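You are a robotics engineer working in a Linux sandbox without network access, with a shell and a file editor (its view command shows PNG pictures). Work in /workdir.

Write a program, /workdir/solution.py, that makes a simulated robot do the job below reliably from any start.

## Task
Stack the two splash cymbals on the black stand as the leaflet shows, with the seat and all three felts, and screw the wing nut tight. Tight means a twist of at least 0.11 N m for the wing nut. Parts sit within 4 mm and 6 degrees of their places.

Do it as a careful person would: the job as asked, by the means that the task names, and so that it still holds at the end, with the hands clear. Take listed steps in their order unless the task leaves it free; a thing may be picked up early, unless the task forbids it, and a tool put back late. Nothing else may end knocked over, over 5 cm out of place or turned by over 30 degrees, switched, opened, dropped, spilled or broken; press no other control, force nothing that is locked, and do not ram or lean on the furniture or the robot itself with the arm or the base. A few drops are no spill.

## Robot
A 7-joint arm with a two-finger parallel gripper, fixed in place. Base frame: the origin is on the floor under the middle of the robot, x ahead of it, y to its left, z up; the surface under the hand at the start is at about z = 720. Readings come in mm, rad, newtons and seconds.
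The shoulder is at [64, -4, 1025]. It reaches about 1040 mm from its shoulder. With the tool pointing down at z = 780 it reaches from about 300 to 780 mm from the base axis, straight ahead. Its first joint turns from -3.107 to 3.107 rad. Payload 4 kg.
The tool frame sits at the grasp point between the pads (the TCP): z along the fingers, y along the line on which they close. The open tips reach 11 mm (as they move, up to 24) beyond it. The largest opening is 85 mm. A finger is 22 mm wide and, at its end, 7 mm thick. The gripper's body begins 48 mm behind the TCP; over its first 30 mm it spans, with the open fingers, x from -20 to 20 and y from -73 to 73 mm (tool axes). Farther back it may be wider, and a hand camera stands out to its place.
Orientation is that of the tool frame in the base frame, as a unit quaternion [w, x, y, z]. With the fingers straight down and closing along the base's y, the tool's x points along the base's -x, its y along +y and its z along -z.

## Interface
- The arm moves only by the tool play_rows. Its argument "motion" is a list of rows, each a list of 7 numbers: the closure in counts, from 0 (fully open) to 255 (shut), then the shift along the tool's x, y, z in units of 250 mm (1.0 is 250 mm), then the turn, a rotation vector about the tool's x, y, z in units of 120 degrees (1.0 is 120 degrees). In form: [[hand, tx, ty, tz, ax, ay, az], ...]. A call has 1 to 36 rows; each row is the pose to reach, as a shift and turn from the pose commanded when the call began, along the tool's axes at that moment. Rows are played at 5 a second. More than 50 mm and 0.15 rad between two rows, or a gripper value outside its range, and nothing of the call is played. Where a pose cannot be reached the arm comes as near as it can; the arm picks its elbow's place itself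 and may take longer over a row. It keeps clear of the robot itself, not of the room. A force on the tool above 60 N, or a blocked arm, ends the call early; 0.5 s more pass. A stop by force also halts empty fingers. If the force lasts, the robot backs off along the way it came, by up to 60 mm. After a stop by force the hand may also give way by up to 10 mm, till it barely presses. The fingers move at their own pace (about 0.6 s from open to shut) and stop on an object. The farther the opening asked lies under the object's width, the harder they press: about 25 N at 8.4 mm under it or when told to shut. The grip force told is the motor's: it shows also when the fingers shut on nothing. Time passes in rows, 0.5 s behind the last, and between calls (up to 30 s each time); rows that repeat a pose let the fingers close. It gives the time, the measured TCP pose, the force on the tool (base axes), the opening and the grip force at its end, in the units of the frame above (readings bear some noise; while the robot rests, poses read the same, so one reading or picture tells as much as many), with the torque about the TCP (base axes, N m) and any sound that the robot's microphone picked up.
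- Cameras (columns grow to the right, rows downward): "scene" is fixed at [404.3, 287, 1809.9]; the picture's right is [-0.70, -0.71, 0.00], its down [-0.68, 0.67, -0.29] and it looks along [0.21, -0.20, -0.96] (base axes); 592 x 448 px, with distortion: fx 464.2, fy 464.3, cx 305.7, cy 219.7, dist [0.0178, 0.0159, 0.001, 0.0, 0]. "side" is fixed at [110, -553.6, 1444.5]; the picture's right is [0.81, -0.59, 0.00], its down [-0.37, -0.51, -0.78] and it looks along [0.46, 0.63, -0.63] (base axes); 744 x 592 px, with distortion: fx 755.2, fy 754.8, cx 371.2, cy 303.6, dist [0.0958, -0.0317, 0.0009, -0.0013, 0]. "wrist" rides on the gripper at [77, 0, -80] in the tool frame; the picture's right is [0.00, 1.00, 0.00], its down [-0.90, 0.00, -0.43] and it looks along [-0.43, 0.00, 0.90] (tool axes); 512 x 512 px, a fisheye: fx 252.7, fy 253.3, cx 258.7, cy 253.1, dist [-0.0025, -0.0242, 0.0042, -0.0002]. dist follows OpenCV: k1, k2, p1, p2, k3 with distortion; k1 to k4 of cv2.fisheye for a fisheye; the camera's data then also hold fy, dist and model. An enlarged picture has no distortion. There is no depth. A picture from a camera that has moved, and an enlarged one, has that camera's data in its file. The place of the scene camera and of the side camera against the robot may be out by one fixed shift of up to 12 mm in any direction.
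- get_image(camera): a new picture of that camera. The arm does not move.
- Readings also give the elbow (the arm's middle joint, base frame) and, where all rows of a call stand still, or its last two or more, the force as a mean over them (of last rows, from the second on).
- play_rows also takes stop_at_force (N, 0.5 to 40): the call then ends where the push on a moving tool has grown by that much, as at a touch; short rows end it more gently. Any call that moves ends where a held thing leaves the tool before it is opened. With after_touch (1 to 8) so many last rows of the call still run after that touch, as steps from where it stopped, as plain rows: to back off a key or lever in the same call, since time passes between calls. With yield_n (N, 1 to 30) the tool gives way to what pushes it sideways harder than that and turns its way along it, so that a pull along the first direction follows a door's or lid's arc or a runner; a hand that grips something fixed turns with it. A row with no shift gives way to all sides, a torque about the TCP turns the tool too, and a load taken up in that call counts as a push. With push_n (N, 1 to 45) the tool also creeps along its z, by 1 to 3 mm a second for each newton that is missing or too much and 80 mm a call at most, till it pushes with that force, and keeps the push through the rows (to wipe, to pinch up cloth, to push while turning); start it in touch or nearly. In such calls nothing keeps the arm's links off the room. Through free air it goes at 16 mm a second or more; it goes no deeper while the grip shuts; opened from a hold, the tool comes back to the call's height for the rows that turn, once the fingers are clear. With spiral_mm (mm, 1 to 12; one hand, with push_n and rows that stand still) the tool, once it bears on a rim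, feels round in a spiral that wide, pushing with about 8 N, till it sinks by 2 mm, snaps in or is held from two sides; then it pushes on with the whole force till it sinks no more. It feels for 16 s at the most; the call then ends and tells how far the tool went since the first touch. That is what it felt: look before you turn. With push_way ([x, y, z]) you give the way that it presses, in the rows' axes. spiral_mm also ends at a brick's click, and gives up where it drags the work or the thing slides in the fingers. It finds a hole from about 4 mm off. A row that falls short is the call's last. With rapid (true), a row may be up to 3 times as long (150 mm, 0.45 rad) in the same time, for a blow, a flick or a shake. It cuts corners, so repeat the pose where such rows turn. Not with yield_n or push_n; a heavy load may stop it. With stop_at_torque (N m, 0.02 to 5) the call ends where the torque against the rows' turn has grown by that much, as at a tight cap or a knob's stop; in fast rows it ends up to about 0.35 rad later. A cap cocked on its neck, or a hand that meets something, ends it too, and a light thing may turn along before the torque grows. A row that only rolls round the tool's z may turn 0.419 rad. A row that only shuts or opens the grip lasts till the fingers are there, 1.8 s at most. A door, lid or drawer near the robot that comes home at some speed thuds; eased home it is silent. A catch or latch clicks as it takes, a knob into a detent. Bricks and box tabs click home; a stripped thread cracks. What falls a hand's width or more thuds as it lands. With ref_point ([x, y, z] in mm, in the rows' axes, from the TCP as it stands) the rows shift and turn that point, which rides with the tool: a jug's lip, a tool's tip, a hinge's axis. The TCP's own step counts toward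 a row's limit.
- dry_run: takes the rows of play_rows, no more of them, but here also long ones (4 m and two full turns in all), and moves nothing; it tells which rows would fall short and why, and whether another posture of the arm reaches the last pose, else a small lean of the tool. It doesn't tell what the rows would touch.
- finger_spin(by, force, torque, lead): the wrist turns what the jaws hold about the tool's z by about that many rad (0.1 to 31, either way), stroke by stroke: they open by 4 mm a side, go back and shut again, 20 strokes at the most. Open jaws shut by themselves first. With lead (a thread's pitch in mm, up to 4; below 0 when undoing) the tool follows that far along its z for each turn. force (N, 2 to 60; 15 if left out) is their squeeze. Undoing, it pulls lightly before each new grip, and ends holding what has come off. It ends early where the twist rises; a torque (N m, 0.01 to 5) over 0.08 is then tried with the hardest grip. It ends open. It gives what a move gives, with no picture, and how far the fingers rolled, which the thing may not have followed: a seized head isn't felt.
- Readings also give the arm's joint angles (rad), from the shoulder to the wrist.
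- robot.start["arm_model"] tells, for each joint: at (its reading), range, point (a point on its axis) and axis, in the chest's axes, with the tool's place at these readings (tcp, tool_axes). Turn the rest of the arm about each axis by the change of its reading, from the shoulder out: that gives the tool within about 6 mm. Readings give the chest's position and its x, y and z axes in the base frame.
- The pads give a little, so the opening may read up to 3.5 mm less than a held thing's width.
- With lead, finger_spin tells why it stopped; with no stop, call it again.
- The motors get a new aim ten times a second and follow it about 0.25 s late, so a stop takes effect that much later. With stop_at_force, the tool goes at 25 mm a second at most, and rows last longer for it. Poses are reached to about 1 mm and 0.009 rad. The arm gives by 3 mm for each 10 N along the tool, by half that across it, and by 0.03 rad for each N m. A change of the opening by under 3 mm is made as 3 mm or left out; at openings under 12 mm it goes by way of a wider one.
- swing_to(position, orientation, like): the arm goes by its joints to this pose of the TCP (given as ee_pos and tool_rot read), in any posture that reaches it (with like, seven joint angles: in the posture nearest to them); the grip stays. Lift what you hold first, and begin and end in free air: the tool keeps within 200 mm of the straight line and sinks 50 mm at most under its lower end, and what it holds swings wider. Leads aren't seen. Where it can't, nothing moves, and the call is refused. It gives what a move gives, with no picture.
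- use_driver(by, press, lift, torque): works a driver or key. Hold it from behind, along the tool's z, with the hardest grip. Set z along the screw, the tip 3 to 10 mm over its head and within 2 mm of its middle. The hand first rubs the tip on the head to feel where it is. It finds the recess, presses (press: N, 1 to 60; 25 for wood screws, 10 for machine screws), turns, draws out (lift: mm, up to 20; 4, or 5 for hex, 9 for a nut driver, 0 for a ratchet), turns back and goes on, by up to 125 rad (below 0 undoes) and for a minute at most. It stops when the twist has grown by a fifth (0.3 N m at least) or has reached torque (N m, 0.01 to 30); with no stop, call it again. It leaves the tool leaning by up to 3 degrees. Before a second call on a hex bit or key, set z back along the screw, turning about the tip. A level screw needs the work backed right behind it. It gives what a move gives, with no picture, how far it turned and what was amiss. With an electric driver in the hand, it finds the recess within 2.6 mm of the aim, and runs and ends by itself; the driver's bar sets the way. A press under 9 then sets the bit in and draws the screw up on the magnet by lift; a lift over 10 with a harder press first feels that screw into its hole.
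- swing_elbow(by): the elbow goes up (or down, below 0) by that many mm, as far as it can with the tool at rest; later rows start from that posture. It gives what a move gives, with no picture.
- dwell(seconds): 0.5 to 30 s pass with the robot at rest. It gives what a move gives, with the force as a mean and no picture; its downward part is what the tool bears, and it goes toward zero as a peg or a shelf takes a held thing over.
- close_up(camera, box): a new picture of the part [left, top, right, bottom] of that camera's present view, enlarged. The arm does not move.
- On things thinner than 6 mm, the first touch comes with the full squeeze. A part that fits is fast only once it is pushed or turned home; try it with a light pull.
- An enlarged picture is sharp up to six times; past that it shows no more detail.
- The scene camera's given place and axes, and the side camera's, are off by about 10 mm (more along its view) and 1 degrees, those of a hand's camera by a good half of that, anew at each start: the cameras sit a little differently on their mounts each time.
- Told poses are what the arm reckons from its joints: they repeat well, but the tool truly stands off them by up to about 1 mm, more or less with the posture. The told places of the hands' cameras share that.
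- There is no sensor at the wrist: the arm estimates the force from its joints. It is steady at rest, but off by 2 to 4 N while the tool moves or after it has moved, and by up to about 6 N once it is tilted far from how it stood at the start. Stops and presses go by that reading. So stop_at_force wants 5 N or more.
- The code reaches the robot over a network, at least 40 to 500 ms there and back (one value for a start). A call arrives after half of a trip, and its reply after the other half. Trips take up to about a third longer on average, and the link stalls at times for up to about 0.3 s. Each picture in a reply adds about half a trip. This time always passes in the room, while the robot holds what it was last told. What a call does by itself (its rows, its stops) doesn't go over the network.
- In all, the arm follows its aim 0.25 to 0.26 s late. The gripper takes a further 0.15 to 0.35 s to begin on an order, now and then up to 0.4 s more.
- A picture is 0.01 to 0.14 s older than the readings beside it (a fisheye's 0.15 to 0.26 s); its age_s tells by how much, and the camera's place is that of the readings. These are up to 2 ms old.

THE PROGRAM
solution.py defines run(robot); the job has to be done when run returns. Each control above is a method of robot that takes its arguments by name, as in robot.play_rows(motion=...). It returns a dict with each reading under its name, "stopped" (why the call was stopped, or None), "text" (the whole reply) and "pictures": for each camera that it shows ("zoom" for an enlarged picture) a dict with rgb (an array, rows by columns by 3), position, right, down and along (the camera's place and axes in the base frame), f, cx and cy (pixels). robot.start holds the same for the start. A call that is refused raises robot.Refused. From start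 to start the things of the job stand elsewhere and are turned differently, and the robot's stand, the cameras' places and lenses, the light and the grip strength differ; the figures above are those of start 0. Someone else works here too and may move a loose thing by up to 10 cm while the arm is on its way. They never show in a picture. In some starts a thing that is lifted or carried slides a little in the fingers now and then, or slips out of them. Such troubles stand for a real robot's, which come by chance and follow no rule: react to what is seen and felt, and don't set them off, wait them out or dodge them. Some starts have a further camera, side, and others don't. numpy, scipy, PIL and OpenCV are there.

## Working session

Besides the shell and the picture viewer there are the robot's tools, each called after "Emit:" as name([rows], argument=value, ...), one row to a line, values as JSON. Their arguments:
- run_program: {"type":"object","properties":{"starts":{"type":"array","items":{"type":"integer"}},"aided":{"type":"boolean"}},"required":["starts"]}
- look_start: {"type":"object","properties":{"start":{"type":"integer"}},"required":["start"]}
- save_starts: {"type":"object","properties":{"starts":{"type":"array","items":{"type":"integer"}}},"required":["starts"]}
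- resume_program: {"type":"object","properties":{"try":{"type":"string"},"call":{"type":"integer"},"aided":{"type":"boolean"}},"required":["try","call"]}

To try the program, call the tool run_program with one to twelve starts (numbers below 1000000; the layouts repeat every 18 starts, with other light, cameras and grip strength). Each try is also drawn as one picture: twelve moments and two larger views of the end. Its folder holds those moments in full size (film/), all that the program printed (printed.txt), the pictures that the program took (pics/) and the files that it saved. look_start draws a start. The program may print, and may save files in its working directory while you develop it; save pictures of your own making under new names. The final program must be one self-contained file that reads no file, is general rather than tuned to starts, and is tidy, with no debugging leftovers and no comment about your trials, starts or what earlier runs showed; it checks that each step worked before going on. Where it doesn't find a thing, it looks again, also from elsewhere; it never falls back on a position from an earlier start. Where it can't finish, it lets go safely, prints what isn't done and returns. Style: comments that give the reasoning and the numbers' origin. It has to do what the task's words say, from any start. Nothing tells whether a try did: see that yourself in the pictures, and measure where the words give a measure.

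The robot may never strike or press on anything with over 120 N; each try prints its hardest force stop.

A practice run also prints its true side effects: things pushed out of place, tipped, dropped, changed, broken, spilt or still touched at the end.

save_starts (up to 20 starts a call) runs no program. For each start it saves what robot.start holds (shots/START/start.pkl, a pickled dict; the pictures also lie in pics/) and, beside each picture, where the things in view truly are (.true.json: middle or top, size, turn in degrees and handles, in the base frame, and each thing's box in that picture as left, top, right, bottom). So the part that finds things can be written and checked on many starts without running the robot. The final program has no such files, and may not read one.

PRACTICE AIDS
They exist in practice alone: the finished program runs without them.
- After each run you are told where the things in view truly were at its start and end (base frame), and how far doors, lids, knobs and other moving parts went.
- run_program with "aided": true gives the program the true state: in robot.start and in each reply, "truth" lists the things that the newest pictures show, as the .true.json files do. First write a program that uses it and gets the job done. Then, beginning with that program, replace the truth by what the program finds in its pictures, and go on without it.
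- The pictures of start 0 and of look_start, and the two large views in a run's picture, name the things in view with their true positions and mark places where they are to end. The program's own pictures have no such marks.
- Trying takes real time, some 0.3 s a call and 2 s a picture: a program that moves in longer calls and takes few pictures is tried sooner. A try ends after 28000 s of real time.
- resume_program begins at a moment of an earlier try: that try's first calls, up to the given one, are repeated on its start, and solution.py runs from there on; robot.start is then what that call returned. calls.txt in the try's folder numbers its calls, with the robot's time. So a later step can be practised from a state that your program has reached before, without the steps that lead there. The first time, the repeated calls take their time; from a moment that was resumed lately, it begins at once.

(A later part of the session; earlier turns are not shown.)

Emit:
run_program(starts=[70,71,74,76,82,83,84,85,86,87,88,89], aided=true)

```text
start 70: the program ran to its end; ended at 566 s after 324 calls; force stops 0; side effects: none; picture: runs/024_start70/film.png
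truly, at the start (base frame, mm): cymbal stand middle [615.0, 38.0, 795.0], turned -93.0 degrees; cymbal seat middle [530.0, 155.0, 743.0], turned -111.0 degrees; cymbal felt middle [475.0, -87.0, 726.0], turned -70.0 degrees; large splash cymbal middle [670.0, 367.0, 780.0], turned -90.0 degrees; cymbal felt middle [745.0, -68.0, 726.0], turned 85.0 degrees; small splash cymbal middle [740.0, -276.0, 781.0], turned -74.0 degrees; cymbal felt middle [712.0, 201.0, 726.0], turned -125.0 degrees; wing nut middle [833.0, -123.0, 732.0], turned 128.0 degrees; cymbal rest middle [740.0, -276.0, 760.0], turned -74.0 degrees
truly, at the end (base frame, mm): cymbal stand middle [615.0, 38.0, 795.0], turned -93.0 degrees; cymbal seat middle [616.0, 38.0, 828.0], turned -126.0 degrees; cymbal felt middle [616.0, 38.0, 819.0], turned -62.0 degrees; large splash cymbal middle [616.0, 37.0, 815.0], turned -96.0 degrees; cymbal felt middle [616.0, 39.0, 848.0], turned 104.0 degrees; small splash cymbal middle [615.0, 37.0, 831.0], turned -70.0 degrees; cymbal felt middle [616.0, 38.0, 833.0], turned 110.0 degrees; wing nut middle [615.0, 38.0, 867.0], turned 63.0 degrees
The stack is complete and the wing nut is tight.

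start 71: the program ran to its end; ended at 1152 s after 717 calls; force stops 0; side effects: none; picture: runs/024_start71/film.png
truly, at the start (base frame, mm): cymbal stand middle [555.0, 65.0, 795.0], turned -102.0 degrees; cymbal seat middle [407.0, 298.0, 743.0], turned 34.0 degrees; cymbal felt middle [728.0, 108.0, 726.0], turned 174.0 degrees; large splash cymbal middle [530.0, 331.0, 780.0], turned -95.0 degrees; cymbal felt middle [430.0, 5.0, 726.0], turned -108.0 degrees; small splash cymbal middle [587.0, -249.0, 781.0], turned -91.0 degrees; cymbal felt middle [430.0, 172.0, 726.0], turned -30.0 degrees; wing nut middle [586.0, -164.0, 732.0], turned 14.0 degrees; cymbal rest middle [587.0, -249.0, 760.0], turned -91.0 degrees
truly, at the end (base frame, mm): cymbal stand middle [555.0, 65.0, 795.0], turned -102.0 degrees; cymbal seat middle [555.0, 65.0, 828.0], turned -139.0 degrees; cymbal felt middle [556.0, 64.0, 848.0], turned -58.0 degrees; large splash cymbal middle [554.0, 65.0, 816.0], turned -115.0 degrees; cymbal felt middle [555.0, 65.0, 834.0], turned 57.0 degrees; small splash cymbal middle [554.0, 64.0, 832.0], turned -74.0 degrees; cymbal felt middle [554.0, 64.0, 819.0], turned -42.0 degrees; wing nut middle [574.0, -173.0, 732.0], turned 25.0 degrees; cymbal rest middle [587.0, -248.0, 760.0], turned -91.0 degrees
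With the wing nut: stopped in row 7: the held thing left the tool; the commanded pose is now the measured one.  Looking again.
With the wing nut: no wing nut is in sight and in reach.  Looking again.
With the wing nut: the wing nut is no longer where it was.  Looking again.
With the wing nut: no wing nut is in sight and in reach.  Looking again.
With the wing nut: the wing nut is no longer where it was.  Looking again.
With the wing nut: the wing nut is no longer where it was.  Looking again.
With the wing nut: the wing nut is no longer where it was.  Looking again.
With the wing nut: the wing nut is no longer where it was.  Looking again.
With the wing nut: the wing nut is no longer where it was.  Looking again.
With the wing nut: the wing nut is no longer where it was.  Looking again.
With the wing nut: the wing nut is no longer where it was.  Looking again.
With the wing nut: the wing nut is no longer where it was.  Looking again.
Stopped: the wing nut could not be put on.  Not in place: wing nut.  The wing nut is not tight.

start 74: the program ran to its end; ended at 608 s after 301 calls; force stops 0; side effects: none; picture: runs/024_start74/film.png
truly, at the start (base frame, mm): cymbal stand middle [599.0, -30.0, 795.0], turned 130.0 degrees; cymbal seat middle [450.0, 62.0, 743.0], turned 169.0 degrees; cymbal felt middle [468.0, -171.0, 726.0], turned 17.0 degrees; large splash cymbal middle [586.0, 341.0, 780.0], turned -67.0 degrees; cymbal felt middle [595.0, -181.0, 726.0], turned 98.0 degrees; small splash cymbal middle [628.0, -275.0, 781.0], turned -90.0 degrees; cymbal felt middle [629.0, 200.0, 726.0], turned -172.0 degrees; wing nut middle [444.0, -98.0, 732.0], turned -23.0 degrees; cymbal rest middle [628.0, -275.0, 760.0], turned -90.0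 degrees
truly, at the end (base frame, mm): cymbal stand middle [599.0, -30.0, 795.0], turned 130.0 degrees; cymbal seat middle [599.0, -29.0, 828.0], turned 159.0 degrees; cymbal felt middle [599.0, -30.0, 819.0], turned 34.0 degrees; large splash cymbal middle [599.0, -28.0, 815.0], turned -87.0 degrees; cymbal felt middle [599.0, -30.0, 833.0], turned -17.0 degrees; small splash cymbal middle [598.0, -30.0, 831.0], turned -85.0 degrees; cymbal felt middle [599.0, -29.0, 848.0], turned 149.0 degrees; wing nut middle [599.0, -30.0, 867.0], turned -47.0 degrees
The stack is complete and the wing nut is tight.

start 76: the program ran to its end; ended at 674 s after 342 calls; force stops 0; side effects: none; picture: runs/024_start76/film.png
truly, at the start (base frame, mm): cymbal stand middle [681.0, -7.0, 795.0], turned -95.0 degrees; cymbal seat middle [761.0, 128.0, 743.0], turned 107.0 degrees; cymbal felt middle [848.0, -40.0, 726.0], turned 19.0 degrees; large splash cymbal middle [717.0, 258.0, 780.0], turned -116.0 degrees; cymbal felt middle [545.0, 9.0, 726.0], turned -102.0 degrees; small splash cymbal middle [587.0, -208.0, 781.0], turned -96.0 degrees; cymbal felt middle [573.0, 208.0, 726.0], turned -6.0 degrees; wing nut middle [689.0, 141.0, 732.0], turned 153.0 degrees; cymbal rest middle [717.0, 258.0, 760.0], turned -116.0 degrees
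truly, at the end (base frame, mm): cymbal stand middle [680.0, -6.0, 795.0], turned -98.0 degrees; cymbal seat middle [680.0, -6.0, 828.0], turned 71.0 degrees; cymbal felt middle [679.0, -6.0, 833.0], turned 19.0 degrees; large splash cymbal middle [680.0, -6.0, 815.0], turned -119.0 degrees; cymbal felt middle [680.0, -6.0, 819.0], turned -110.0 degrees; small splash cymbal middle [680.0, -7.0, 831.0], turned -100.0 degrees; cymbal felt middle [680.0, -6.0, 847.0], turned -24.0 degrees; wing nut middle [680.0, -6.0, 866.0], turned 43.0 degrees; cymbal rest middle [587.0, -207.0, 760.0], turned -96.0 degrees
The stack is complete and the wing nut is tight.

start 82: the program ran to its end; ended at 634 s after 328 calls; force stops 0; side effects: none; picture: runs/024_start82/film.png
truly, at the start (base frame, mm): cymbal stand middle [689.0, -7.0, 795.0], turned 108.0 degrees; cymbal seat middle [718.0, 137.0, 743.0], turned -99.0 degrees; cymbal felt middle [464.0, -188.0, 726.0], turned 125.0 degrees; large splash cymbal middle [582.0, 310.0, 780.0], turned -97.0 degrees; cymbal felt middle [458.0, -53.0, 726.0], turned 167.0 degrees; small splash cymbal middle [751.0, -214.0, 781.0], turned -65.0 degrees; cymbal felt middle [632.0, -147.0, 726.0], turned -70.0 degrees; wing nut middle [511.0, 112.0, 732.0], turned -124.0 degrees
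truly, at the end (base frame, mm): cymbal stand middle [690.0, -7.0, 795.0], turned 108.0 degrees; cymbal seat middle [690.0, -8.0, 828.0], turned 111.0 degrees; cymbal felt middle [690.0, -8.0, 833.0], turned 152.0 degrees; large splash cymbal middle [689.0, -7.0, 815.0], turned -127.0 degrees; cymbal felt middle [690.0, -8.0, 819.0], turned 168.0 degrees; small splash cymbal middle [689.0, -8.0, 831.0], turned -65.0 degrees; cymbal felt middle [690.0, -8.0, 847.0], turned 14.0 degrees; wing nut middle [690.0, -7.0, 866.0], turned -45.0 degrees
The stack is complete and the wing nut is tight.

start 83: the program ran to its end; ended at 1056 s after 589 calls; force stops 0; side effects: none; picture: runs/024_start83/film.png
truly, at the start (base frame, mm): cymbal stand middle [651.0, -36.0, 795.0], turned -97.0 degrees; cymbal seat middle [480.0, -145.0, 743.0], turned -117.0 degrees; cymbal felt middle [487.0, 35.0, 726.0], turned -144.0 degrees; large splash cymbal middle [620.0, 219.0, 780.0], turned -109.0 degrees; cymbal felt middle [835.0, -122.0, 726.0], turned 157.0 degrees; small splash cymbal middle [638.0, -361.0, 781.0], turned -101.0 degrees; cymbal felt middle [788.0, 81.0, 726.0], turned -139.0 degrees; wing nut middle [670.0, -194.0, 732.0], turned 111.0 degrees; cymbal rest middle [638.0, -361.0, 760.0], turned -101.0 degrees; cymbal rest middle [620.0, 219.0, 760.0], turned -109.0 degrees
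truly, at the end (base frame, mm): cymbal stand middle [652.0, -36.0, 795.0], turned -97.0 degrees; cymbal seat middle [652.0, -36.0, 828.0], turned -100.0 degrees; cymbal felt middle [652.0, -37.0, 833.0], turned -136.0 degrees; large splash cymbal middle [652.0, -36.0, 815.0], turned -116.0 degrees; cymbal felt middle [653.0, -36.0, 848.0], turned 23.0 degrees; small splash cymbal middle [651.0, -37.0, 831.0], turned -96.0 degrees; cymbal felt middle [651.0, -36.0, 819.0], turned -70.0 degrees; wing nut middle [652.0, -36.0, 867.0], turned 88.0 degrees; cymbal rest middle [620.0, 219.0, 760.0], turned -109.0 degrees
With the felt: the felt is no longer where it was.  Looking again.
With the felt: the felt has moved.  Looking again.
With the wing nut: stopped in row 6: the held thing left the tool; the commanded pose is now the measured one.  Looking again.
With the wing nut: no wing nut is in sight and in reach.  Looking again.
With the wing nut: stopped in row 4: the held thing left the tool; the commanded pose is now the measured one.  Looking again.
With the wing nut: no wing nut is in sight and in reach.  Looking again.
The stack is complete and the wing nut is tight.

start 84: the program ran to its end; ended at 575 s after 308 calls; force stops 0; side effects: none; picture: runs/024_start84/film.png
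truly, at the start (base frame, mm): cymbal stand middle [542.0, 72.0, 795.0], turned 179.0 degrees; cymbal seat middle [451.0, -49.0, 743.0], turned -31.0 degrees; cymbal felt middle [638.0, 226.0, 726.0], turned -47.0 degrees; large splash cymbal middle [562.0, 368.0, 780.0], turned -59.0 degrees; cymbal felt middle [720.0, 20.0, 726.0], turned 45.0 degrees; small splash cymbal middle [700.0, -276.0, 781.0], turned -70.0 degrees; cymbal felt middle [482.0, 187.0, 726.0], turned 15.0 degrees; wing nut middle [544.0, -240.0, 732.0], turned 16.0 degrees; cymbal rest middle [562.0, 368.0, 760.0], turned -59.0 degrees
truly, at the end (base frame, mm): cymbal stand middle [542.0, 73.0, 795.0], turned 179.0 degrees; cymbal seat middle [542.0, 73.0, 828.0], turned -11.0 degrees; cymbal felt middle [542.0, 72.0, 833.0], turned -147.0 degrees; large splash cymbal middle [542.0, 73.0, 815.0], turned -74.0 degrees; cymbal felt middle [542.0, 73.0, 847.0], turned 52.0 degrees; small splash cymbal middle [542.0, 72.0, 831.0], turned -57.0 degrees; cymbal felt middle [543.0, 72.0, 819.0], turned -15.0 degrees; wing nut middle [542.0, 73.0, 866.0], turned 158.0 degrees
With the felt: the felt is no longer where it was.  Looking again.
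The stack is complete and the wing nut is tight.

start 85: the program ran to its end; ended at 623 s after 341 calls; force stops 0; side effects: none; picture: runs/024_start85/film.png
truly, at the start (base frame, mm): cymbal stand middle [729.0, 95.0, 795.0], turned -87.0 degrees; cymbal seat middle [720.0, 280.0, 743.0], turned 117.0 degrees; cymbal felt middle [659.0, -264.0, 726.0], turned 65.0 degrees; large splash cymbal middle [588.0, 357.0, 780.0], turned -71.0 degrees; cymbal felt middle [473.0, -99.0, 726.0], turned 109.0 degrees; small splash cymbal middle [538.0, -250.0, 781.0], turned -109.0 degrees; cymbal felt middle [511.0, 43.0, 726.0], turned 149.0 degrees; wing nut middle [610.0, 88.0, 732.0], turned -63.0 degrees; cymbal rest middle [588.0, 357.0, 760.0], turned -71.0 degrees
truly, at the end (base frame, mm): cymbal stand middle [729.0, 95.0, 795.0], turned -87.0 degrees; cymbal seat middle [729.0, 95.0, 828.0], turned 118.0 degrees; cymbal felt middle [729.0, 96.0, 847.0], turned 92.0 degrees; large splash cymbal middle [729.0, 96.0, 814.0], turned -71.0 degrees; cymbal felt middle [730.0, 95.0, 819.0], turned 116.0 degrees; small splash cymbal middle [729.0, 94.0, 830.0], turned -104.0 degrees; cymbal felt middle [729.0, 95.0, 833.0], turned 144.0 degrees; wing nut middle [729.0, 95.0, 866.0], turned -37.0 degrees; cymbal rest middle [539.0, -250.0, 760.0], turned -109.0 degrees
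The stack is complete and the wing nut is tight.

start 86: the program ran to its end; ended at 592 s after 343 calls; force stops 0; side effects: none; picture: runs/024_start86/film.png
truly, at the start (base frame, mm): cymbal stand middle [679.0, 18.0, 795.0], turned -29.0 degrees; cymbal seat middle [466.0, 206.0, 743.0], turned 69.0 degrees; cymbal felt middle [523.0, 76.0, 726.0], turned 167.0 degrees; large splash cymbal middle [580.0, 412.0, 780.0], turned -115.0 degrees; cymbal felt middle [488.0, -46.0, 726.0], turned 100.0 degrees; small splash cymbal middle [684.0, -201.0, 781.0], turned -75.0 degrees; cymbal felt middle [556.0, 173.0, 726.0], turned 65.0 degrees; wing nut middle [569.0, -208.0, 732.0], turned -141.0 degrees; cymbal rest middle [580.0, 412.0, 760.0], turned -115.0 degrees
truly, at the end (base frame, mm): cymbal stand middle [678.0, 18.0, 795.0], turned -29.0 degrees; cymbal seat middle [678.0, 18.0, 828.0], turned 38.0 degrees; cymbal felt middle [678.0, 17.0, 833.0], turned 162.0 degrees; large splash cymbal middle [678.0, 17.0, 815.0], turned -132.0 degrees; cymbal felt middle [678.0, 18.0, 819.0], turned 101.0 degrees; small splash cymbal middle [678.0, 16.0, 831.0], turned -77.0 degrees; cymbal felt middle [679.0, 18.0, 847.0], turned -72.0 degrees; wing nut middle [678.0, 18.0, 866.0], turned -17.0 degrees
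With the felt: the felt is no longer where it was.  Looking again.
The stack is complete and the wing nut is tight.

start 87: the program ran to its end; ended at 762 s after 352 calls; force stops 0; side effects: none; picture: runs/024_start87/film.png
truly, at the start (base frame, mm): cymbal stand middle [595.0, -60.0, 795.0], turned -94.0 degrees; cymbal seat middle [568.0, 115.0, 743.0], turned 26.0 degrees; cymbal felt middle [752.0, -174.0, 726.0], turned 16.0 degrees; large splash cymbal middle [743.0, 255.0, 780.0], turned -83.0 degrees; cymbal felt middle [565.0, -181.0, 726.0], turned -164.0 degrees; small splash cymbal middle [627.0, -342.0, 781.0], turned -83.0 degrees; cymbal felt middle [728.0, -249.0, 726.0], turned -75.0 degrees; wing nut middle [777.0, -56.0, 732.0], turned 178.0 degrees
truly, at the end (base frame, mm): cymbal stand middle [596.0, -60.0, 795.0], turned -94.0 degrees; cymbal seat middle [596.0, -60.0, 828.0], turned 10.0 degrees; cymbal felt middle [597.0, -59.0, 847.0], turned 6.0 degrees; large splash cymbal middle [595.0, -61.0, 815.0], turned -82.0 degrees; cymbal felt middle [595.0, -59.0, 819.0], turned -173.0 degrees; small splash cymbal middle [595.0, -61.0, 831.0], turned -78.0 degrees; cymbal felt middle [596.0, -60.0, 833.0], turned -84.0 degrees; wing nut middle [596.0, -60.0, 866.0], turned -45.0 degrees
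The stack is complete and the wing nut is tight.

start 88: the program ran to its end; ended at 674 s after 359 calls; force stops 0; side effects: none; picture: runs/024_start88/film.png
truly, at the start (base frame, mm): cymbal stand middle [615.0, 38.0, 795.0], turned -93.0 degrees; cymbal seat middle [530.0, 155.0, 743.0], turned -111.0 degrees; cymbal felt middle [475.0, -87.0, 726.0], turned -70.0 degrees; large splash cymbal middle [670.0, 367.0, 780.0], turned -90.0 degrees; cymbal felt middle [745.0, -68.0, 726.0], turned 85.0 degrees; small splash cymbal middle [740.0, -276.0, 781.0], turned -74.0 degrees; cymbal felt middle [712.0, 201.0, 726.0], turned -125.0 degrees; wing nut middle [833.0, -123.0, 732.0], turned 128.0 degrees; cymbal rest middle [740.0, -276.0, 760.0], turned -74.0 degrees
truly, at the end (base frame, mm): cymbal stand middle [616.0, 38.0, 795.0], turned -93.0 degrees; cymbal seat middle [616.0, 38.0, 828.0], turned -129.0 degrees; cymbal felt middle [616.0, 38.0, 819.0], turned -52.0 degrees; large splash cymbal middle [616.0, 38.0, 815.0], turned -90.0 degrees; cymbal felt middle [616.0, 38.0, 847.0], turned 92.0 degrees; small splash cymbal middle [615.0, 38.0, 831.0], turned -69.0 degrees; cymbal felt middle [615.0, 38.0, 833.0], turned -179.0 degrees; wing nut middle [616.0, 38.0, 866.0], turned 116.0 degrees
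With the wing nut: stopped in row 4: the held thing left the tool; the commanded pose is now the measured one.  Looking again.
With the wing nut: no wing nut is in sight and in reach.  Looking again.
With the wing nut: the wing nut is no longer where it was.  Looking again.
With the wing nut: stopped in row 8: the held thing left the tool; the commanded pose is now the measured one.  Looking again.
The stack is complete and the wing nut is tight.

start 89: the program ran to its end; ended at 570 s after 310 calls; force stops 0; side effects: none; picture: runs/024_start89/film.png
truly, at the start (base frame, mm): cymbal stand middle [555.0, 65.0, 795.0], turned -102.0 degrees; cymbal seat middle [407.0, 298.0, 743.0], turned 34.0 degrees; cymbal felt middle [728.0, 108.0, 726.0], turned 174.0 degrees; large splash cymbal middle [530.0, 331.0, 780.0], turned -95.0 degrees; cymbal felt middle [430.0, 5.0, 726.0], turned -108.0 degrees; small splash cymbal middle [587.0, -249.0, 781.0], turned -91.0 degrees; cymbal felt middle [430.0, 172.0, 726.0], turned -30.0 degrees; wing nut middle [586.0, -164.0, 732.0], turned 14.0 degrees; cymbal rest middle [587.0, -249.0, 760.0], turned -91.0 degrees
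truly, at the end (base frame, mm): cymbal stand middle [555.0, 64.0, 795.0], turned -102.0 degrees; cymbal seat middle [555.0, 65.0, 828.0], turned -139.0 degrees; cymbal felt middle [555.0, 64.0, 847.0], turned -64.0 degrees; large splash cymbal middle [554.0, 65.0, 815.0], turned -110.0 degrees; cymbal felt middle [555.0, 65.0, 833.0], turned 61.0 degrees; small splash cymbal middle [554.0, 64.0, 831.0], turned -72.0 degrees; cymbal felt middle [555.0, 65.0, 819.0], turned -45.0 degrees; wing nut middle [555.0, 64.0, 866.0], turned -134.0 degrees; cymbal rest middle [587.0, -248.0, 760.0], turned -91.0 degrees
The stack is complete and the wing nut is tight.
```

```bash
cd /workdir && f=runs/024_start71/log.txt; n=$(grep -n "left the tool" $f | head -1 | cut -d: -f1); sed -n "$((n-8)),\$p" $f | grep -v "close_up\|get_image\|find_stand" | cut -c1-200 | awk '!/FIND|FALLEN/ || /sup 0\.[5-9]/ || /sight/' | head -60
```

```text
 284.5    FIND f103 identify<sight<pick nut [ 587.3 -166.5  720. ] d [-0.4 -2.6  0. ] tilt 0.0 sup 0.96
 285.7 #156 move<pick<take 2  p [586.8, -165.9, 778.6] F [-0.2, 1.0, -0.9] Tz -0.04 w 37.7 0.1 q3/7 -0.028 0.956 
 287.7 #157 feel<pick<take 7 {'stop_at_force': 8} p [587.6, -166.2, 746.8] F [-0.6, 0.4, -1.0] Tz -0.01 w 37.7 0.0 q3/7 -0.028 0.953 
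 287.7    FIND f104 identify<sight<pick nut [ 587.  -166.6  720. ] d [-0.3 -0.1  0. ] tilt 0.0 sup 0.94
 289.5 #159 grip<pick<take 3  p [587.7, -166.2, 747.1] F [-0.2, 0.5, -0.9] Tz 0.0 w 21.6 29.1 q3/7 -0.028 0.953 
 289.5       TRUE wing nut [588.0, -166.0, 733.0] tilt 0 yaw 15.0 [720.0, 745.0]
 291.4 #160 move<pick<take 8  p [587.3, -166.1, 913.6] F [-0.1, 0.8, -0.9] Tz 0.03 w 0.0 23.4 q3/7 -0.016 0.97 STOP stopped in row 7: the held thing left the tool; the commanded pose is now the measur
 291.4       TEXT .03] | gripper_width: 0.0 | gripper_force: 23.4 | joint angles: [-0.318, 0.686, -0.016, 1.304, 0.007, 1.154, 0.97] | elbow: [311.2, -88.0, 1350.9] | joints allow a turn about the too
 291.4       TRUE wing nut [574.0, -173.0, 732.0] tilt 0 yaw 25.0 [720.0, 745.0]
 291.4 PRINT With the wing nut: stopped in row 7: the held thing left the tool; the commanded pose is now the measured one.  Looking again.
 292.6 #161 grip<withdraw<add 3  p [587.2, -166.3, 913.4] F [-0.2, 0.7, -1.3] Tz 0.02 w 0.0 23.5 q3/7 -0.016 0.97 
 293.6 #162 move<rise<withdraw 2  p [587.3, -166.5, 935.9] F [-0.7, 0.3, -2.0] Tz 0.11 w 0.0 23.1 q3/7 -0.016 0.97 
 297.1 #163 swing<<genexpr><travel 0  p [399.8, -0.0, 1059.9] F [-0.5, 0.3, -1.8] Tz 0.16 w 0.0 23.9 q3/7 0.0 0.017 
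 299.1 #164 grip<overlook<add 3  p [399.5, 0.2, 1059.6] F [-0.7, -0.1, -2.0] Tz 0.13 w 85.2 0.1 q3/7 -0.007 0.005 
 299.1    FIND f108 identify<find_grey_parts<update nut [ 574.9 -174.4  720. ] d [-1.1  3.6  0. ] tilt 0.0 sup 0.92
 299.1    BENCH [555.   62.3 720. ] [('wing', [575.0, -174.0], 26.0)] cpu 2.3
 299.1    BENCH [555.   62.3 720. ] [('wing', [575.0, -174.0], 26.0)] cpu 0.6
 299.1    GRIP wing nut [ 574.9 -174.4  720. ] None
 299.1 PRINT With the wing nut: no wing nut is in sight and in reach.  Looking again.
 299.1    FIND f113 identify<find_grey_parts<update nut [ 575.  -174.4  720. ] d [-1.   3.6  0. ] tilt 0.0 sup 0.91
 299.1    FALLEN f115 identify<find_grey_parts<update [979.3 298.5 731. ] dir 141 tilt 86 sup 0.61
 299.1    FIND f122 identify<find_grey_parts<update nut [969.1 302.1 720. ] d [ 5.1 22.1  0. ] tilt 0.0 sup 0.56
 299.1    FALLEN f123 identify<find_grey_parts<update [979.  298.5 731. ] dir 144 tilt 86 sup 0.63
 299.1    BENCH [555.   62.3 720. ] [] cpu 11.2
 318.2 #181 swing<<genexpr><travel 0  p [555.6, 62.9, 936.0] F [0.6, 0.0, -1.1] Tz 0.03 w 85.2 0.0 q3/7 -0.007 -0.005 
 318.2    NUT None
 318.2    IS_ON wing nut False
 321.1 #183 swing<<genexpr><travel 0  p [399.5, -0.8, 1059.9] F [-0.5, -0.6, -0.6] Tz 0.04 w 85.2 0.0 q3/7 0.026 0.003 
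 321.1    FIND f127 identify<find_grey_parts<update nut [ 574.8 -174.5  720. ] d [-1.2  3.5  0. ] tilt 0.0 sup 0.92
 321.1    FIND f134 identify<find_grey_parts<update nut [983.4 325.4 720. ] d [-20.6  25.4   0. ] tilt 0.0 sup 0.50
 321.1    FALLEN f135 identify<find_grey_parts<update [978.4 298.5 731. ] dir 146 tilt 83 sup 0.62
 321.1    FIND f138 identify<find_grey_parts<update nut [969.1 302.  720. ] d [ 9.1 24.   0. ] tilt 0.0 sup 0.51
 321.1    FALLEN f139 identify<find_grey_parts<update [979.3 298.3 731. ] dir 142 tilt 88 sup 0.63
 321.1    BENCH [555.   62.3 720. ] [] cpu 10.8
 341.0 #194 swing<<genexpr><travel 0  p [435.4, 112.8, 935.8] F [0.0, 0.6, -0.6] Tz -0.12 w 85.2 0.1 q3/7 -0.063 2.431 
 341.0    FALLEN f146 identify<find_grey_parts<update [ 554.1 -361.4  731. ] dir 41 tilt 147 sup 0.69
 341.0    FALLEN f148 identify<find_grey_parts<update [235. 178. 731.] dir -105 tilt 133 sup 0.57
 341.0    FALLEN f150 identify<find_grey_parts<update [231.2 284.5 731. ] dir 47 tilt 136 sup 0.61
 341.0    FALLEN f152 identify<find_grey_parts<update [244.7   8.3 731. ] dir 149 tilt 82 sup 0.53
 341.0    FALLEN f154 identify<find_grey_parts<update [ 577.8 -406.   731. ] dir 15 tilt 86 sup 0.51
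 341.0    FALLEN f156 identify<find_grey_parts<update [232.7 191.1 731. ] dir -118 tilt 138 sup 0.54
 341.0    FALLEN f158 identify<find_grey_parts<update [234.8  -0.7 731. ] dir -111 tilt 105 sup 0.57
 341.0    BENCH [555.   62.3 720. ] [] cpu 11.4
 357.8 #205 swing<<genexpr><travel 0  p [538.7, 191.7, 936.4] F [-0.2, -0.3, 0.6] Tz -0.14 w 85.2 0.1 q3/7 -0.016 1.314 
 357.8    FALLEN f161 identify<find_grey_parts<update [245.4 178.3 731. ] dir -97 tilt 85 sup 0.60
 357.8    FALLEN f163 identify<find_grey_parts<update [252.3 -11.7 731. ] dir -46 tilt 91 sup 0.81
 357.8    GRIP wing nut [243.9  -3.1 731.2] (15, 71, array([-0.1,  0.7,  0. ,  2.4,  0. ,  0.3,  0. ]))
 365.9 #210 swing<<genexpr><travel 0  p [310.1, -14.2, 936.6] F [1.1, 1.1, -0.5] Tz 0.11 w 85.2 0.0 q3/7 0.026 0.047 
 367.5 #211 move<pick<take 5  p [273.0, -14.2, 796.1] F [0.1, -0.1, -0.9] Tz -0.02 w 66.0 0.0 q3/7 0.026 0.051 
 367.5    FIND f164 identify<sight<pick nut [240.  -11.9 720. ] d [-12.3  -0.2   0. ] tilt 0.0 sup 0.31
 367.5    FALLEN f165 identify<sight<pick [265.3 -10.8 731. ] dir -163 tilt 139 sup 0.69
 367.5 PRINT With the wing nut: the wing nut is no longer where it was.  Looking again.
 370.3 #213 move<rise<withdraw 5  p [273.3, -15.6, 935.9] F [-0.1, 2.0, -1.1] Tz 0.05 w 66.0 0.0 q3/7 0.026 0.052 
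 372.0 #214 swing<<genexpr><travel 0  p [399.9, -0.4, 1060.0] F [-1.7, 1.1, -0.1] Tz 0.09 w 66.0 0.1 q3/7 -0.005 0.007 
 373.6 #215 grip<overlook<add 3  p [399.9, -0.4, 1060.1] F [-1.6, 1.0, 0.3] Tz 0.1 w 85.2 0.1 q3/7 -0.005 0.007 
 373.6    FIND f167 identify<find_grey_parts<update nut [ 574.9 -174.3  720. ] d [-1.1  3.7  0. ] tilt 0.0 sup 0.92
 373.6    FALLEN f173 identify<find_grey_parts<update [977.2 298.  731. ] dir 145 tilt 82 sup 0.62
 373.6    FALLEN f177 identify<find_grey_parts<update [ 247.8 -134.4  731. ] dir -176 tilt 84 sup 0.50
 373.6    FIND f178 identify<find_grey_parts<update nut [969.  301.8 720. ] d [ 7.  21.8  0. ] tilt 0.0 sup 0.54
 373.6    FALLEN f179 identify<find_grey_parts<update [977.2 298.  731. ] dir 145 tilt 79 sup 0.62
```

```bash
cd /workdir && sed -n 140,216p src/c_rings.py
```

```text
    return best if height else Fit(view.slide(best.foot, guess.foot[2]), best.axis, best.support)


def strokes(corners, count=4):
    """Short pieces (n, 2, 3) of the line through some corners."""
    points = np.concatenate([np.linspace(a, b, count + 1) for a, b in zip(corners, corners[1:])])
    pieces = np.stack([points[:-1], points[1:]], 1)
    return pieces[np.ptp(pieces, axis=1).any(1)]


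def alignments(view, pieces, slack):
    """For sets of short lines (sets, n, 2, 3), how well the picture's edges run along each of them."""
    pixels = view.project(pieces)
    right, down = np.moveaxis(pixels[:, :, 1] - pixels[:, :, 0], -1, 0)
    length = np.hypot(right, down) + 1e-6
    pixel = np.linalg.norm(pieces[0, 0, 0] - view.position) / view.picture["f"]
    directions = np.dstack(edge_directions(view.colours, max(1.0, 0.4 / pixel)))
    field = sample(blur(directions, slack / pixel), pixels.mean(2))
    along = field[..., 0] * (right ** 2 - down ** 2) - field[..., 1] * 2 * right * down
    return along / length / length.mean(1, keepdims=True)


NUDGES = np.array(list(product((0, -1, 1), repeat=3)))


def outline_support(view, outline, play):
    """The share of an outline that has an edge along it, within some play."""
    return float(alignments(view, outline + play * NUDGES[:, None, None], 0.2).max(0).mean())


def find_wings(view, nut):
    """The direction of an upright nut's wings, and how much of their outline shows."""
    def face(side, corners):
        return np.concatenate([strokes([(end * r, 2.5 * side, z) for r, z in corners]) for end in (1, -1)])

    angles = np.arange(0.0, 180, 2)
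    both = np.concatenate([face(1, WING[:-1]), face(-1, WING[:-1])])
    angle = angles[alignments(view, np.array([nut.foot + both @ rot("z", a).T for a in angles]), 0.5).mean(1).argmax()]
    near = np.sign((view.position - nut.foot) @ rot("z", angle)[:, 1])
    in_view = np.concatenate([face(near, WING[:-1]), face(-near, WING[:3])])
    return float(angle), outline_support(view, nut.foot + in_view @ rot("z", angle).T, 0.6)


def find_fallen_nut(view, place, search):
    """The best fit of a nut that lies near a place.  It rests on its side, rolled by up to 20 degrees
    onto a wing, or on its head, tipped by 44; either way its axis is 11 mm high at 12 from the foot."""
    arc = [(11 * np.cos(a), 11 * np.sin(a)) for a in np.linspace(0.3, np.pi - 0.3, 7)]
    outline = np.concatenate([strokes([(end * r, 2.5, z - 12) for r, z in WING], 3) for end in (1, -1)]
                             + [strokes([(x, y, z - 12) for x, y in arc], 1) for z in (0, 17)])

    def best_of(middles, frames, slack):
        pieces = middles.reshape(-1, 1, 1, 1, 3) + outline @ frames.transpose(0, 2, 1)[:, None]
        best = alignments(view, pieces.reshape(-1, *outline.shape), slack).mean(1).argmax()
        return middles.reshape(-1, 3)[best // len(frames)], frames[best % len(frames)]

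    fits = []
    for pitch, roll in ((0, -18), (0, 0), (0, 18), (44, 0)):
        frames = np.array([from_aside(yaw, pitch, 1) @ rot("z", roll) for yaw in range(0, 360, 10)])
        middle, frame = best_of(grid(place + 11 * UP, search, 3.0), frames, 1.5)
        for step in (1.2, 1.2, 0.8, 0.8, 0.5, 0.5, 0.3, 0.3):
            ways = np.array([*view.axes.T[:2], 0.02 * (middle - view.position)])     # right, down, farther
            middle, frame = best_of(middle + step * NUDGES @ ways, rotvec(0.06 * step * NUDGES) @ frame, step)
        support = outline_support(view, middle + outline @ frame.T, 0.35)
        fits.append(Fit(view.slide(middle, place[2] + 11) - 12 * frame[:, 2], frame[:, 2], support))
    return max(fits, key=lambda fit: fit.support)


def ring_tone(view, fit, radius, height):
    """The typical red, green and blue tone round a ring of a part."""
    return np.median(tone(view.plan(ring_points(fit, radius, height)[0][None])[0][0]), axis=0)


def is_red(view, fit):
    """Felt is about 0.8 redder than green in tone, grey things about 0."""
    red, green, blue = ring_tone(view, fit, 13.0, 12.7)
    return red - green > 0.35 and green - blue < 0.25
```

```bash
cd /workdir && cat drops.py | head -30; for r in 020 021 022 023 024; do python3 drops.py $r 2>&1 | cut -c1-210; done; grep -n "WORK" src/*.py | head -3; sed -n 1,80p src/b_view.py
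```

```text
import re,sys,glob,numpy as np
for f in sorted(sum([glob.glob(f'runs/{p}*/log.txt') for p in sys.argv[1:]],[])):
    L=open(f).read().split('\n'); grip=None
    for i,l in enumerate(L):
        if re.search(r'#\d+ (grip<pick|lift_cymbal<add<run 11)',l): grip=l
        if 'left the tool' in l and re.search(r'#\d+ ',l) and 'TEXT' not in l and grip:
            P=lambda s:np.array(eval(re.search(r' p (\[.*?\])',s).group(1)))
            T=[re.sub(r'\s+',' ',x[12:])[6:60] for x in L[i+1:i+9] if 'TRUE' in x][:1]
            print(f[5:16],l.split()[2][:22],re.search(r'row \d+|$',l).group(0),'dt %.1f'%(float(l.split()[0])-float(grip.split()[0])),'grip',P(grip).round(),re.search(r' w (\S+ \S+)',grip).group(1),'at',P(l).round(),T)
020_start41 move<pick<take row 6 dt 1.7 grip [ 562. -106.  747.] 21.9 41.5 at [ 563. -106.  893.] ['wing nut [547.0, -131.0, 732.0] tilt 0 yaw -143.0 [720']
020_start41 grip<pick<take row 3 dt 0.0 grip [ 564. -135.  746.] 0.0 33.4 at [ 564. -135.  746.] ['wing nut [538.0, -106.0, 733.0] tilt 82 yaw -40.0 [710']
020_start57 swing<<genexpr><travel  dt 4.7 grip [ 510. -132.  747.] 22.0 31.6 at [ 509. -132.  936.] ['wing nut [492.0, -142.0, 731.0] tilt 90 yaw -56.0 [718']
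021_start43 move<pick<gather row 4 dt 1.6 grip [882.  17. 750.] 22.0 21.9 at [861.  19. 795.] ['wing nut [870.0, 26.0, 732.0] tilt 0 yaw 171.0 [720.0,']
021_start44 move<pick<take row 8 dt 2.6 grip [603. 247. 748.] 26.2 36.1 at [602. 246. 936.] ['cymbal felt [605.0, 247.0, 726.0] tilt 0 yaw 37.0 [720']
021_start51 move<pick<take row 8 dt 1.9 grip [ 564. -182.  747.] 26.6 30.0 at [ 563. -182.  936.] ['cymbal felt [566.0, -183.0, 726.0] tilt 0 yaw -173.0 [']
021_start51 move<put_down<take row 7 dt 3.3 grip [772. -57. 749.] 22.0 29.6 at [686.  89. 765.] ['wing nut [678.0, 138.0, 730.0] tilt 134 yaw -162.0 [71']
021_start51 swing<<genexpr><travel  dt 7.7 grip [676. 146. 744.] 50.4 29.3 at [670. 149. 936.] ['wing nut [647.0, 208.0, 731.0] tilt 90 yaw -164.0 [712']
021_start51 grip<pick<take row 3 dt 0.0 grip [631. 193. 746.] 0.0 24.3 at [631. 193. 746.] ['wing nut [593.0, 207.0, 731.0] tilt 90 yaw -58.0 [719.']
021_start57 move<pick<take row 5 dt 1.3 grip [386. -59. 746.] 22.0 32.5 at [387. -59. 848.] ['wing nut [391.0, -61.0, 732.0] tilt 0 yaw 70.0 [720.0,']
022_start60 move<lay_cymbal<add row 12 dt 7.2 grip [542. 441. 792.] 1.6 17.8 at [557. 122. 930.] ['cymbal seat [642.0, 74.0, 828.0] tilt 0 yaw 169.0 [805']
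022_start62 swing<<genexpr><travel  dt 9.4 grip [ 332. -192.  747.] 22.0 33.6 at [ 529. -122.  953.] ['wing nut [571.0, -203.0, 734.0] tilt 7 yaw -140.0 [718']
022_start66 move<pick<take row 8 dt 2.5 grip [ 544. -241.  747.] 22.1 25.0 at [ 544. -240.  937.] ['wing nut [584.0, -289.0, 731.0] tilt 93 yaw -171.0 [71']
022_start66 move<pick<take row 4 dt 33.5 grip [ 544. -241.  747.] 22.1 25.0 at [ 588. -305.  789.] ['wing nut [575.0, -289.0, 733.0] tilt 0 yaw -167.0 [720']
022_start67 swing<<genexpr><travel  dt 4.0 grip [ 659. -265.  748.] 25.7 39.9 at [722. -30. 944.] ['cymbal felt [729.0, -41.0, 726.0] tilt 0 yaw 79.0 [720']
022_start67 move<pick<take row 7 dt 1.8 grip [550. 110. 747.] 21.9 41.5 at [550. 110. 914.] ['wing nut [597.0, 168.0, 731.0] tilt 90 yaw 19.0 [712.0']
022_start67 move<pick<take row 5 dt 1.4 grip [576. 177. 747.] 21.2 40.8 at [576. 177. 864.] ['wing nut [571.0, 182.0, 732.0] tilt 0 yaw 39.0 [720.0,']
023_start70 swing<<genexpr><travel  dt 3.7 grip [475. -88. 748.] 25.5 39.8 at [533. -42. 943.] ['cymbal felt [524.0, -53.0, 726.0] tilt 0 yaw -59.0 [72']
023_start70 move<put_down<take row 10 dt 4.1 grip [ 830. -120.  749.] 22.0 39.7 at [ 730. -126.  794.] ['wing nut [753.0, -155.0, 730.0] tilt 134 yaw -176.0 [7']
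023_start73 swing<<genexpr><travel  dt 6.8 grip [ 617. -317.  748.] 22.0 33.8 at [ 652. -241.  940.] ['wing nut [648.0, -301.0, 731.0] tilt 90 yaw -104.0 [71']
023_start74 move<pick<take row 5 dt 1.7 grip [628. 198. 748.] 25.6 28.9 at [627. 197. 862.] ['cymbal felt [629.0, 198.0, 726.0] tilt 0 yaw -175.0 [7']
023_start76 move<pick<take row 4 dt 1.4 grip [686. 145. 749.] 21.4 20.7 at [678. 154. 794.] ['wing nut [681.0, 143.0, 732.0] tilt 0 yaw 127.0 [720.0']
023_start76 move<pick<take row 4 dt 1.3 grip [683. 143. 747.] 21.1 20.5 at [684. 143. 842.] ['wing nut [662.0, 127.0, 731.0] tilt 90 yaw 109.0 [712.']
023_start77 move<pick<take row 6 dt 1.7 grip [ 647. -219.  747.] 21.9 38.4 at [ 647. -218.  876.] ['wing nut [645.0, -219.0, 732.0] tilt 0 yaw 19.0 [720.0']
024_start71 move<pick<take row 7 dt 1.9 grip [ 588. -166.  747.] 21.6 29.1 at [ 587. -166.  914.] ['wing nut [574.0, -173.0, 732.0] tilt 0 yaw 25.0 [720.0']
024_start83 move<pick<take row 6 dt 1.6 grip [ 668. -194.  747.] 22.0 36.9 at [ 668. -193.  877.] ['wing nut [703.0, -176.0, 731.0] tilt 90 yaw 111.0 [712']
024_start83 move<pick<take row 4 dt 1.6 grip [ 705. -176.  744.] 19.2 36.8 at [ 705. -175.  786.] ['wing nut [708.0, -175.0, 731.0] tilt 90 yaw 118.0 [716']
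024_start88 move<pick<take row 4 dt 1.3 grip [ 832. -119.  750.] 22.1 29.7 at [ 824. -109.  794.] ['wing nut [828.0, -115.0, 732.0] tilt 0 yaw 123.0 [720.']
024_start88 move<pick<take row 8 dt 2.3 grip [ 635. -182.  747.] 22.1 30.0 at [ 634. -182.  937.] ['wing nut [636.0, -171.0, 737.0] tilt 26 yaw -99.0 [714']
src/d_calib.py:4:WORK = (np.array([640.0, 0.0, TABLE]), (440, 560))     # middle and half size of what the arm reaches
src/d_calib.py:19:    points = grid(WORK[0], (360, 400), step)
src/f_bench.py:38:        self.points = grid(*WORK, self.MAP_STEP)

# ---------------------------------------------------------------- pictures

class View:
    """A picture with its lens and the pose of its camera."""

    def __init__(self, picture, mount=np.zeros(6)):
        self.picture = picture
        self.colours = np.asarray(picture["rgb"], np.float32)[..., :3]
        told = np.column_stack([picture[k] for k in ("right", "down", "along")])
        # mount: the camera's shift and turn (rad) from where it is told to be.
        self.position = np.asarray(picture["position"], float) + told @ mount[:3]
        self.axes = told @ rotvec(mount[3:])

    def project(self, points):
        """Pixels of points of the base frame."""
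        lens = self.picture
        x, y, z = np.moveaxis((np.asarray(points, float) - self.position) @ self.axes, -1, 0)
        if lens.get("model") == "fisheye":
            r = np.maximum(np.hypot(x, y), 1e-9)
            t = np.minimum(np.arctan2(r, z), 1.5)
            scale = t * np.polyval([*lens["dist"][::-1], 1], t * t) / r
            a, b = x * scale, y * scale
        else:
            a, b = x / np.maximum(z, 1e-3), y / np.maximum(z, 1e-3)
            if lens.get("dist") is not None:
                k1, k2, p1, p2, k3 = lens["dist"]
                q = np.minimum(a * a + b * b, 2.0)
                scale = np.polyval([k3, k2, k1, 1], q)
                a, b = (a * scale + 2 * p1 * a * b + p2 * (q + 2 * a * a),
                        b * scale + 2 * p2 * a * b + p1 * (q + 2 * b * b))
        return np.stack([lens["f"] * a + lens["cx"],
                         (lens.get("fy") or lens["f"]) * b + lens["cy"]], -1)

    def slide(self, point, z):
        """The point at another height that shows in the same pixel."""
        return self.position + (point - self.position) * (z - self.position[2]) / (point[2] - self.position[2])

    def unsquashed(self, pose, ratio):
        """The view as if what the jaws have squashed to a share of its width were round again."""
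        view, across = copy(self), pose.axes[:, 1]
        view.axes = self.axes + (ratio - 1) * np.outer(across, across @ self.axes)
        view.position = self.position + (1 / ratio - 1) * across * (across @ (self.position - pose.position))
        return view

    def holds(self, pixels, margin=2):
        """Which pixels lie in the picture; a fisheye's corners are black."""
        height, width = self.colours.shape[:2]
        inside = ((pixels >= margin) & (pixels <= (width - 1 - margin, height - 1 - margin))).all(-1)
        if self.picture.get("model") == "fisheye":
            centre = (self.picture["cx"], self.picture["cy"])
            inside &= np.linalg.norm(pixels - centre, axis=-1) < 0.5 * width - margin
        return inside

    def plan(self, points):
        """The colours at a grid of points, and which of them are in view."""
        pixels = self.project(points)
        return sample(self.colours, pixels), self.holds(pixels)


def sample(image, pixels):
    """Interpolated values of an image at an array (rows, columns, 2) of pixels."""
    return cv2.remap(image, pixels.astype(np.float32), None, cv2.INTER_LINEAR,
                     borderMode=cv2.BORDER_REPLICATE)


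def grid(centre, half, step, normal=UP):
    """A plane grid of points; when it is level, rows run along x and columns along y."""
    x, y = np.meshgrid(*(np.arange(-h, h + step / 2, step) for h in np.broadcast_to(half, 2)), indexing="ij")
    return centre + np.stack([x, y], -1) @ rotvec(tipping(UP, normal)).T[:2]


def blur(image, sigma):
    return cv2.GaussianBlur(image, (0, 0), sigma)


def disc(radius):
    size = 2 * int(round(radius)) + 1
    return cv2.getStructuringElement(cv2.MORPH_ELLIPSE, (size, size))
```

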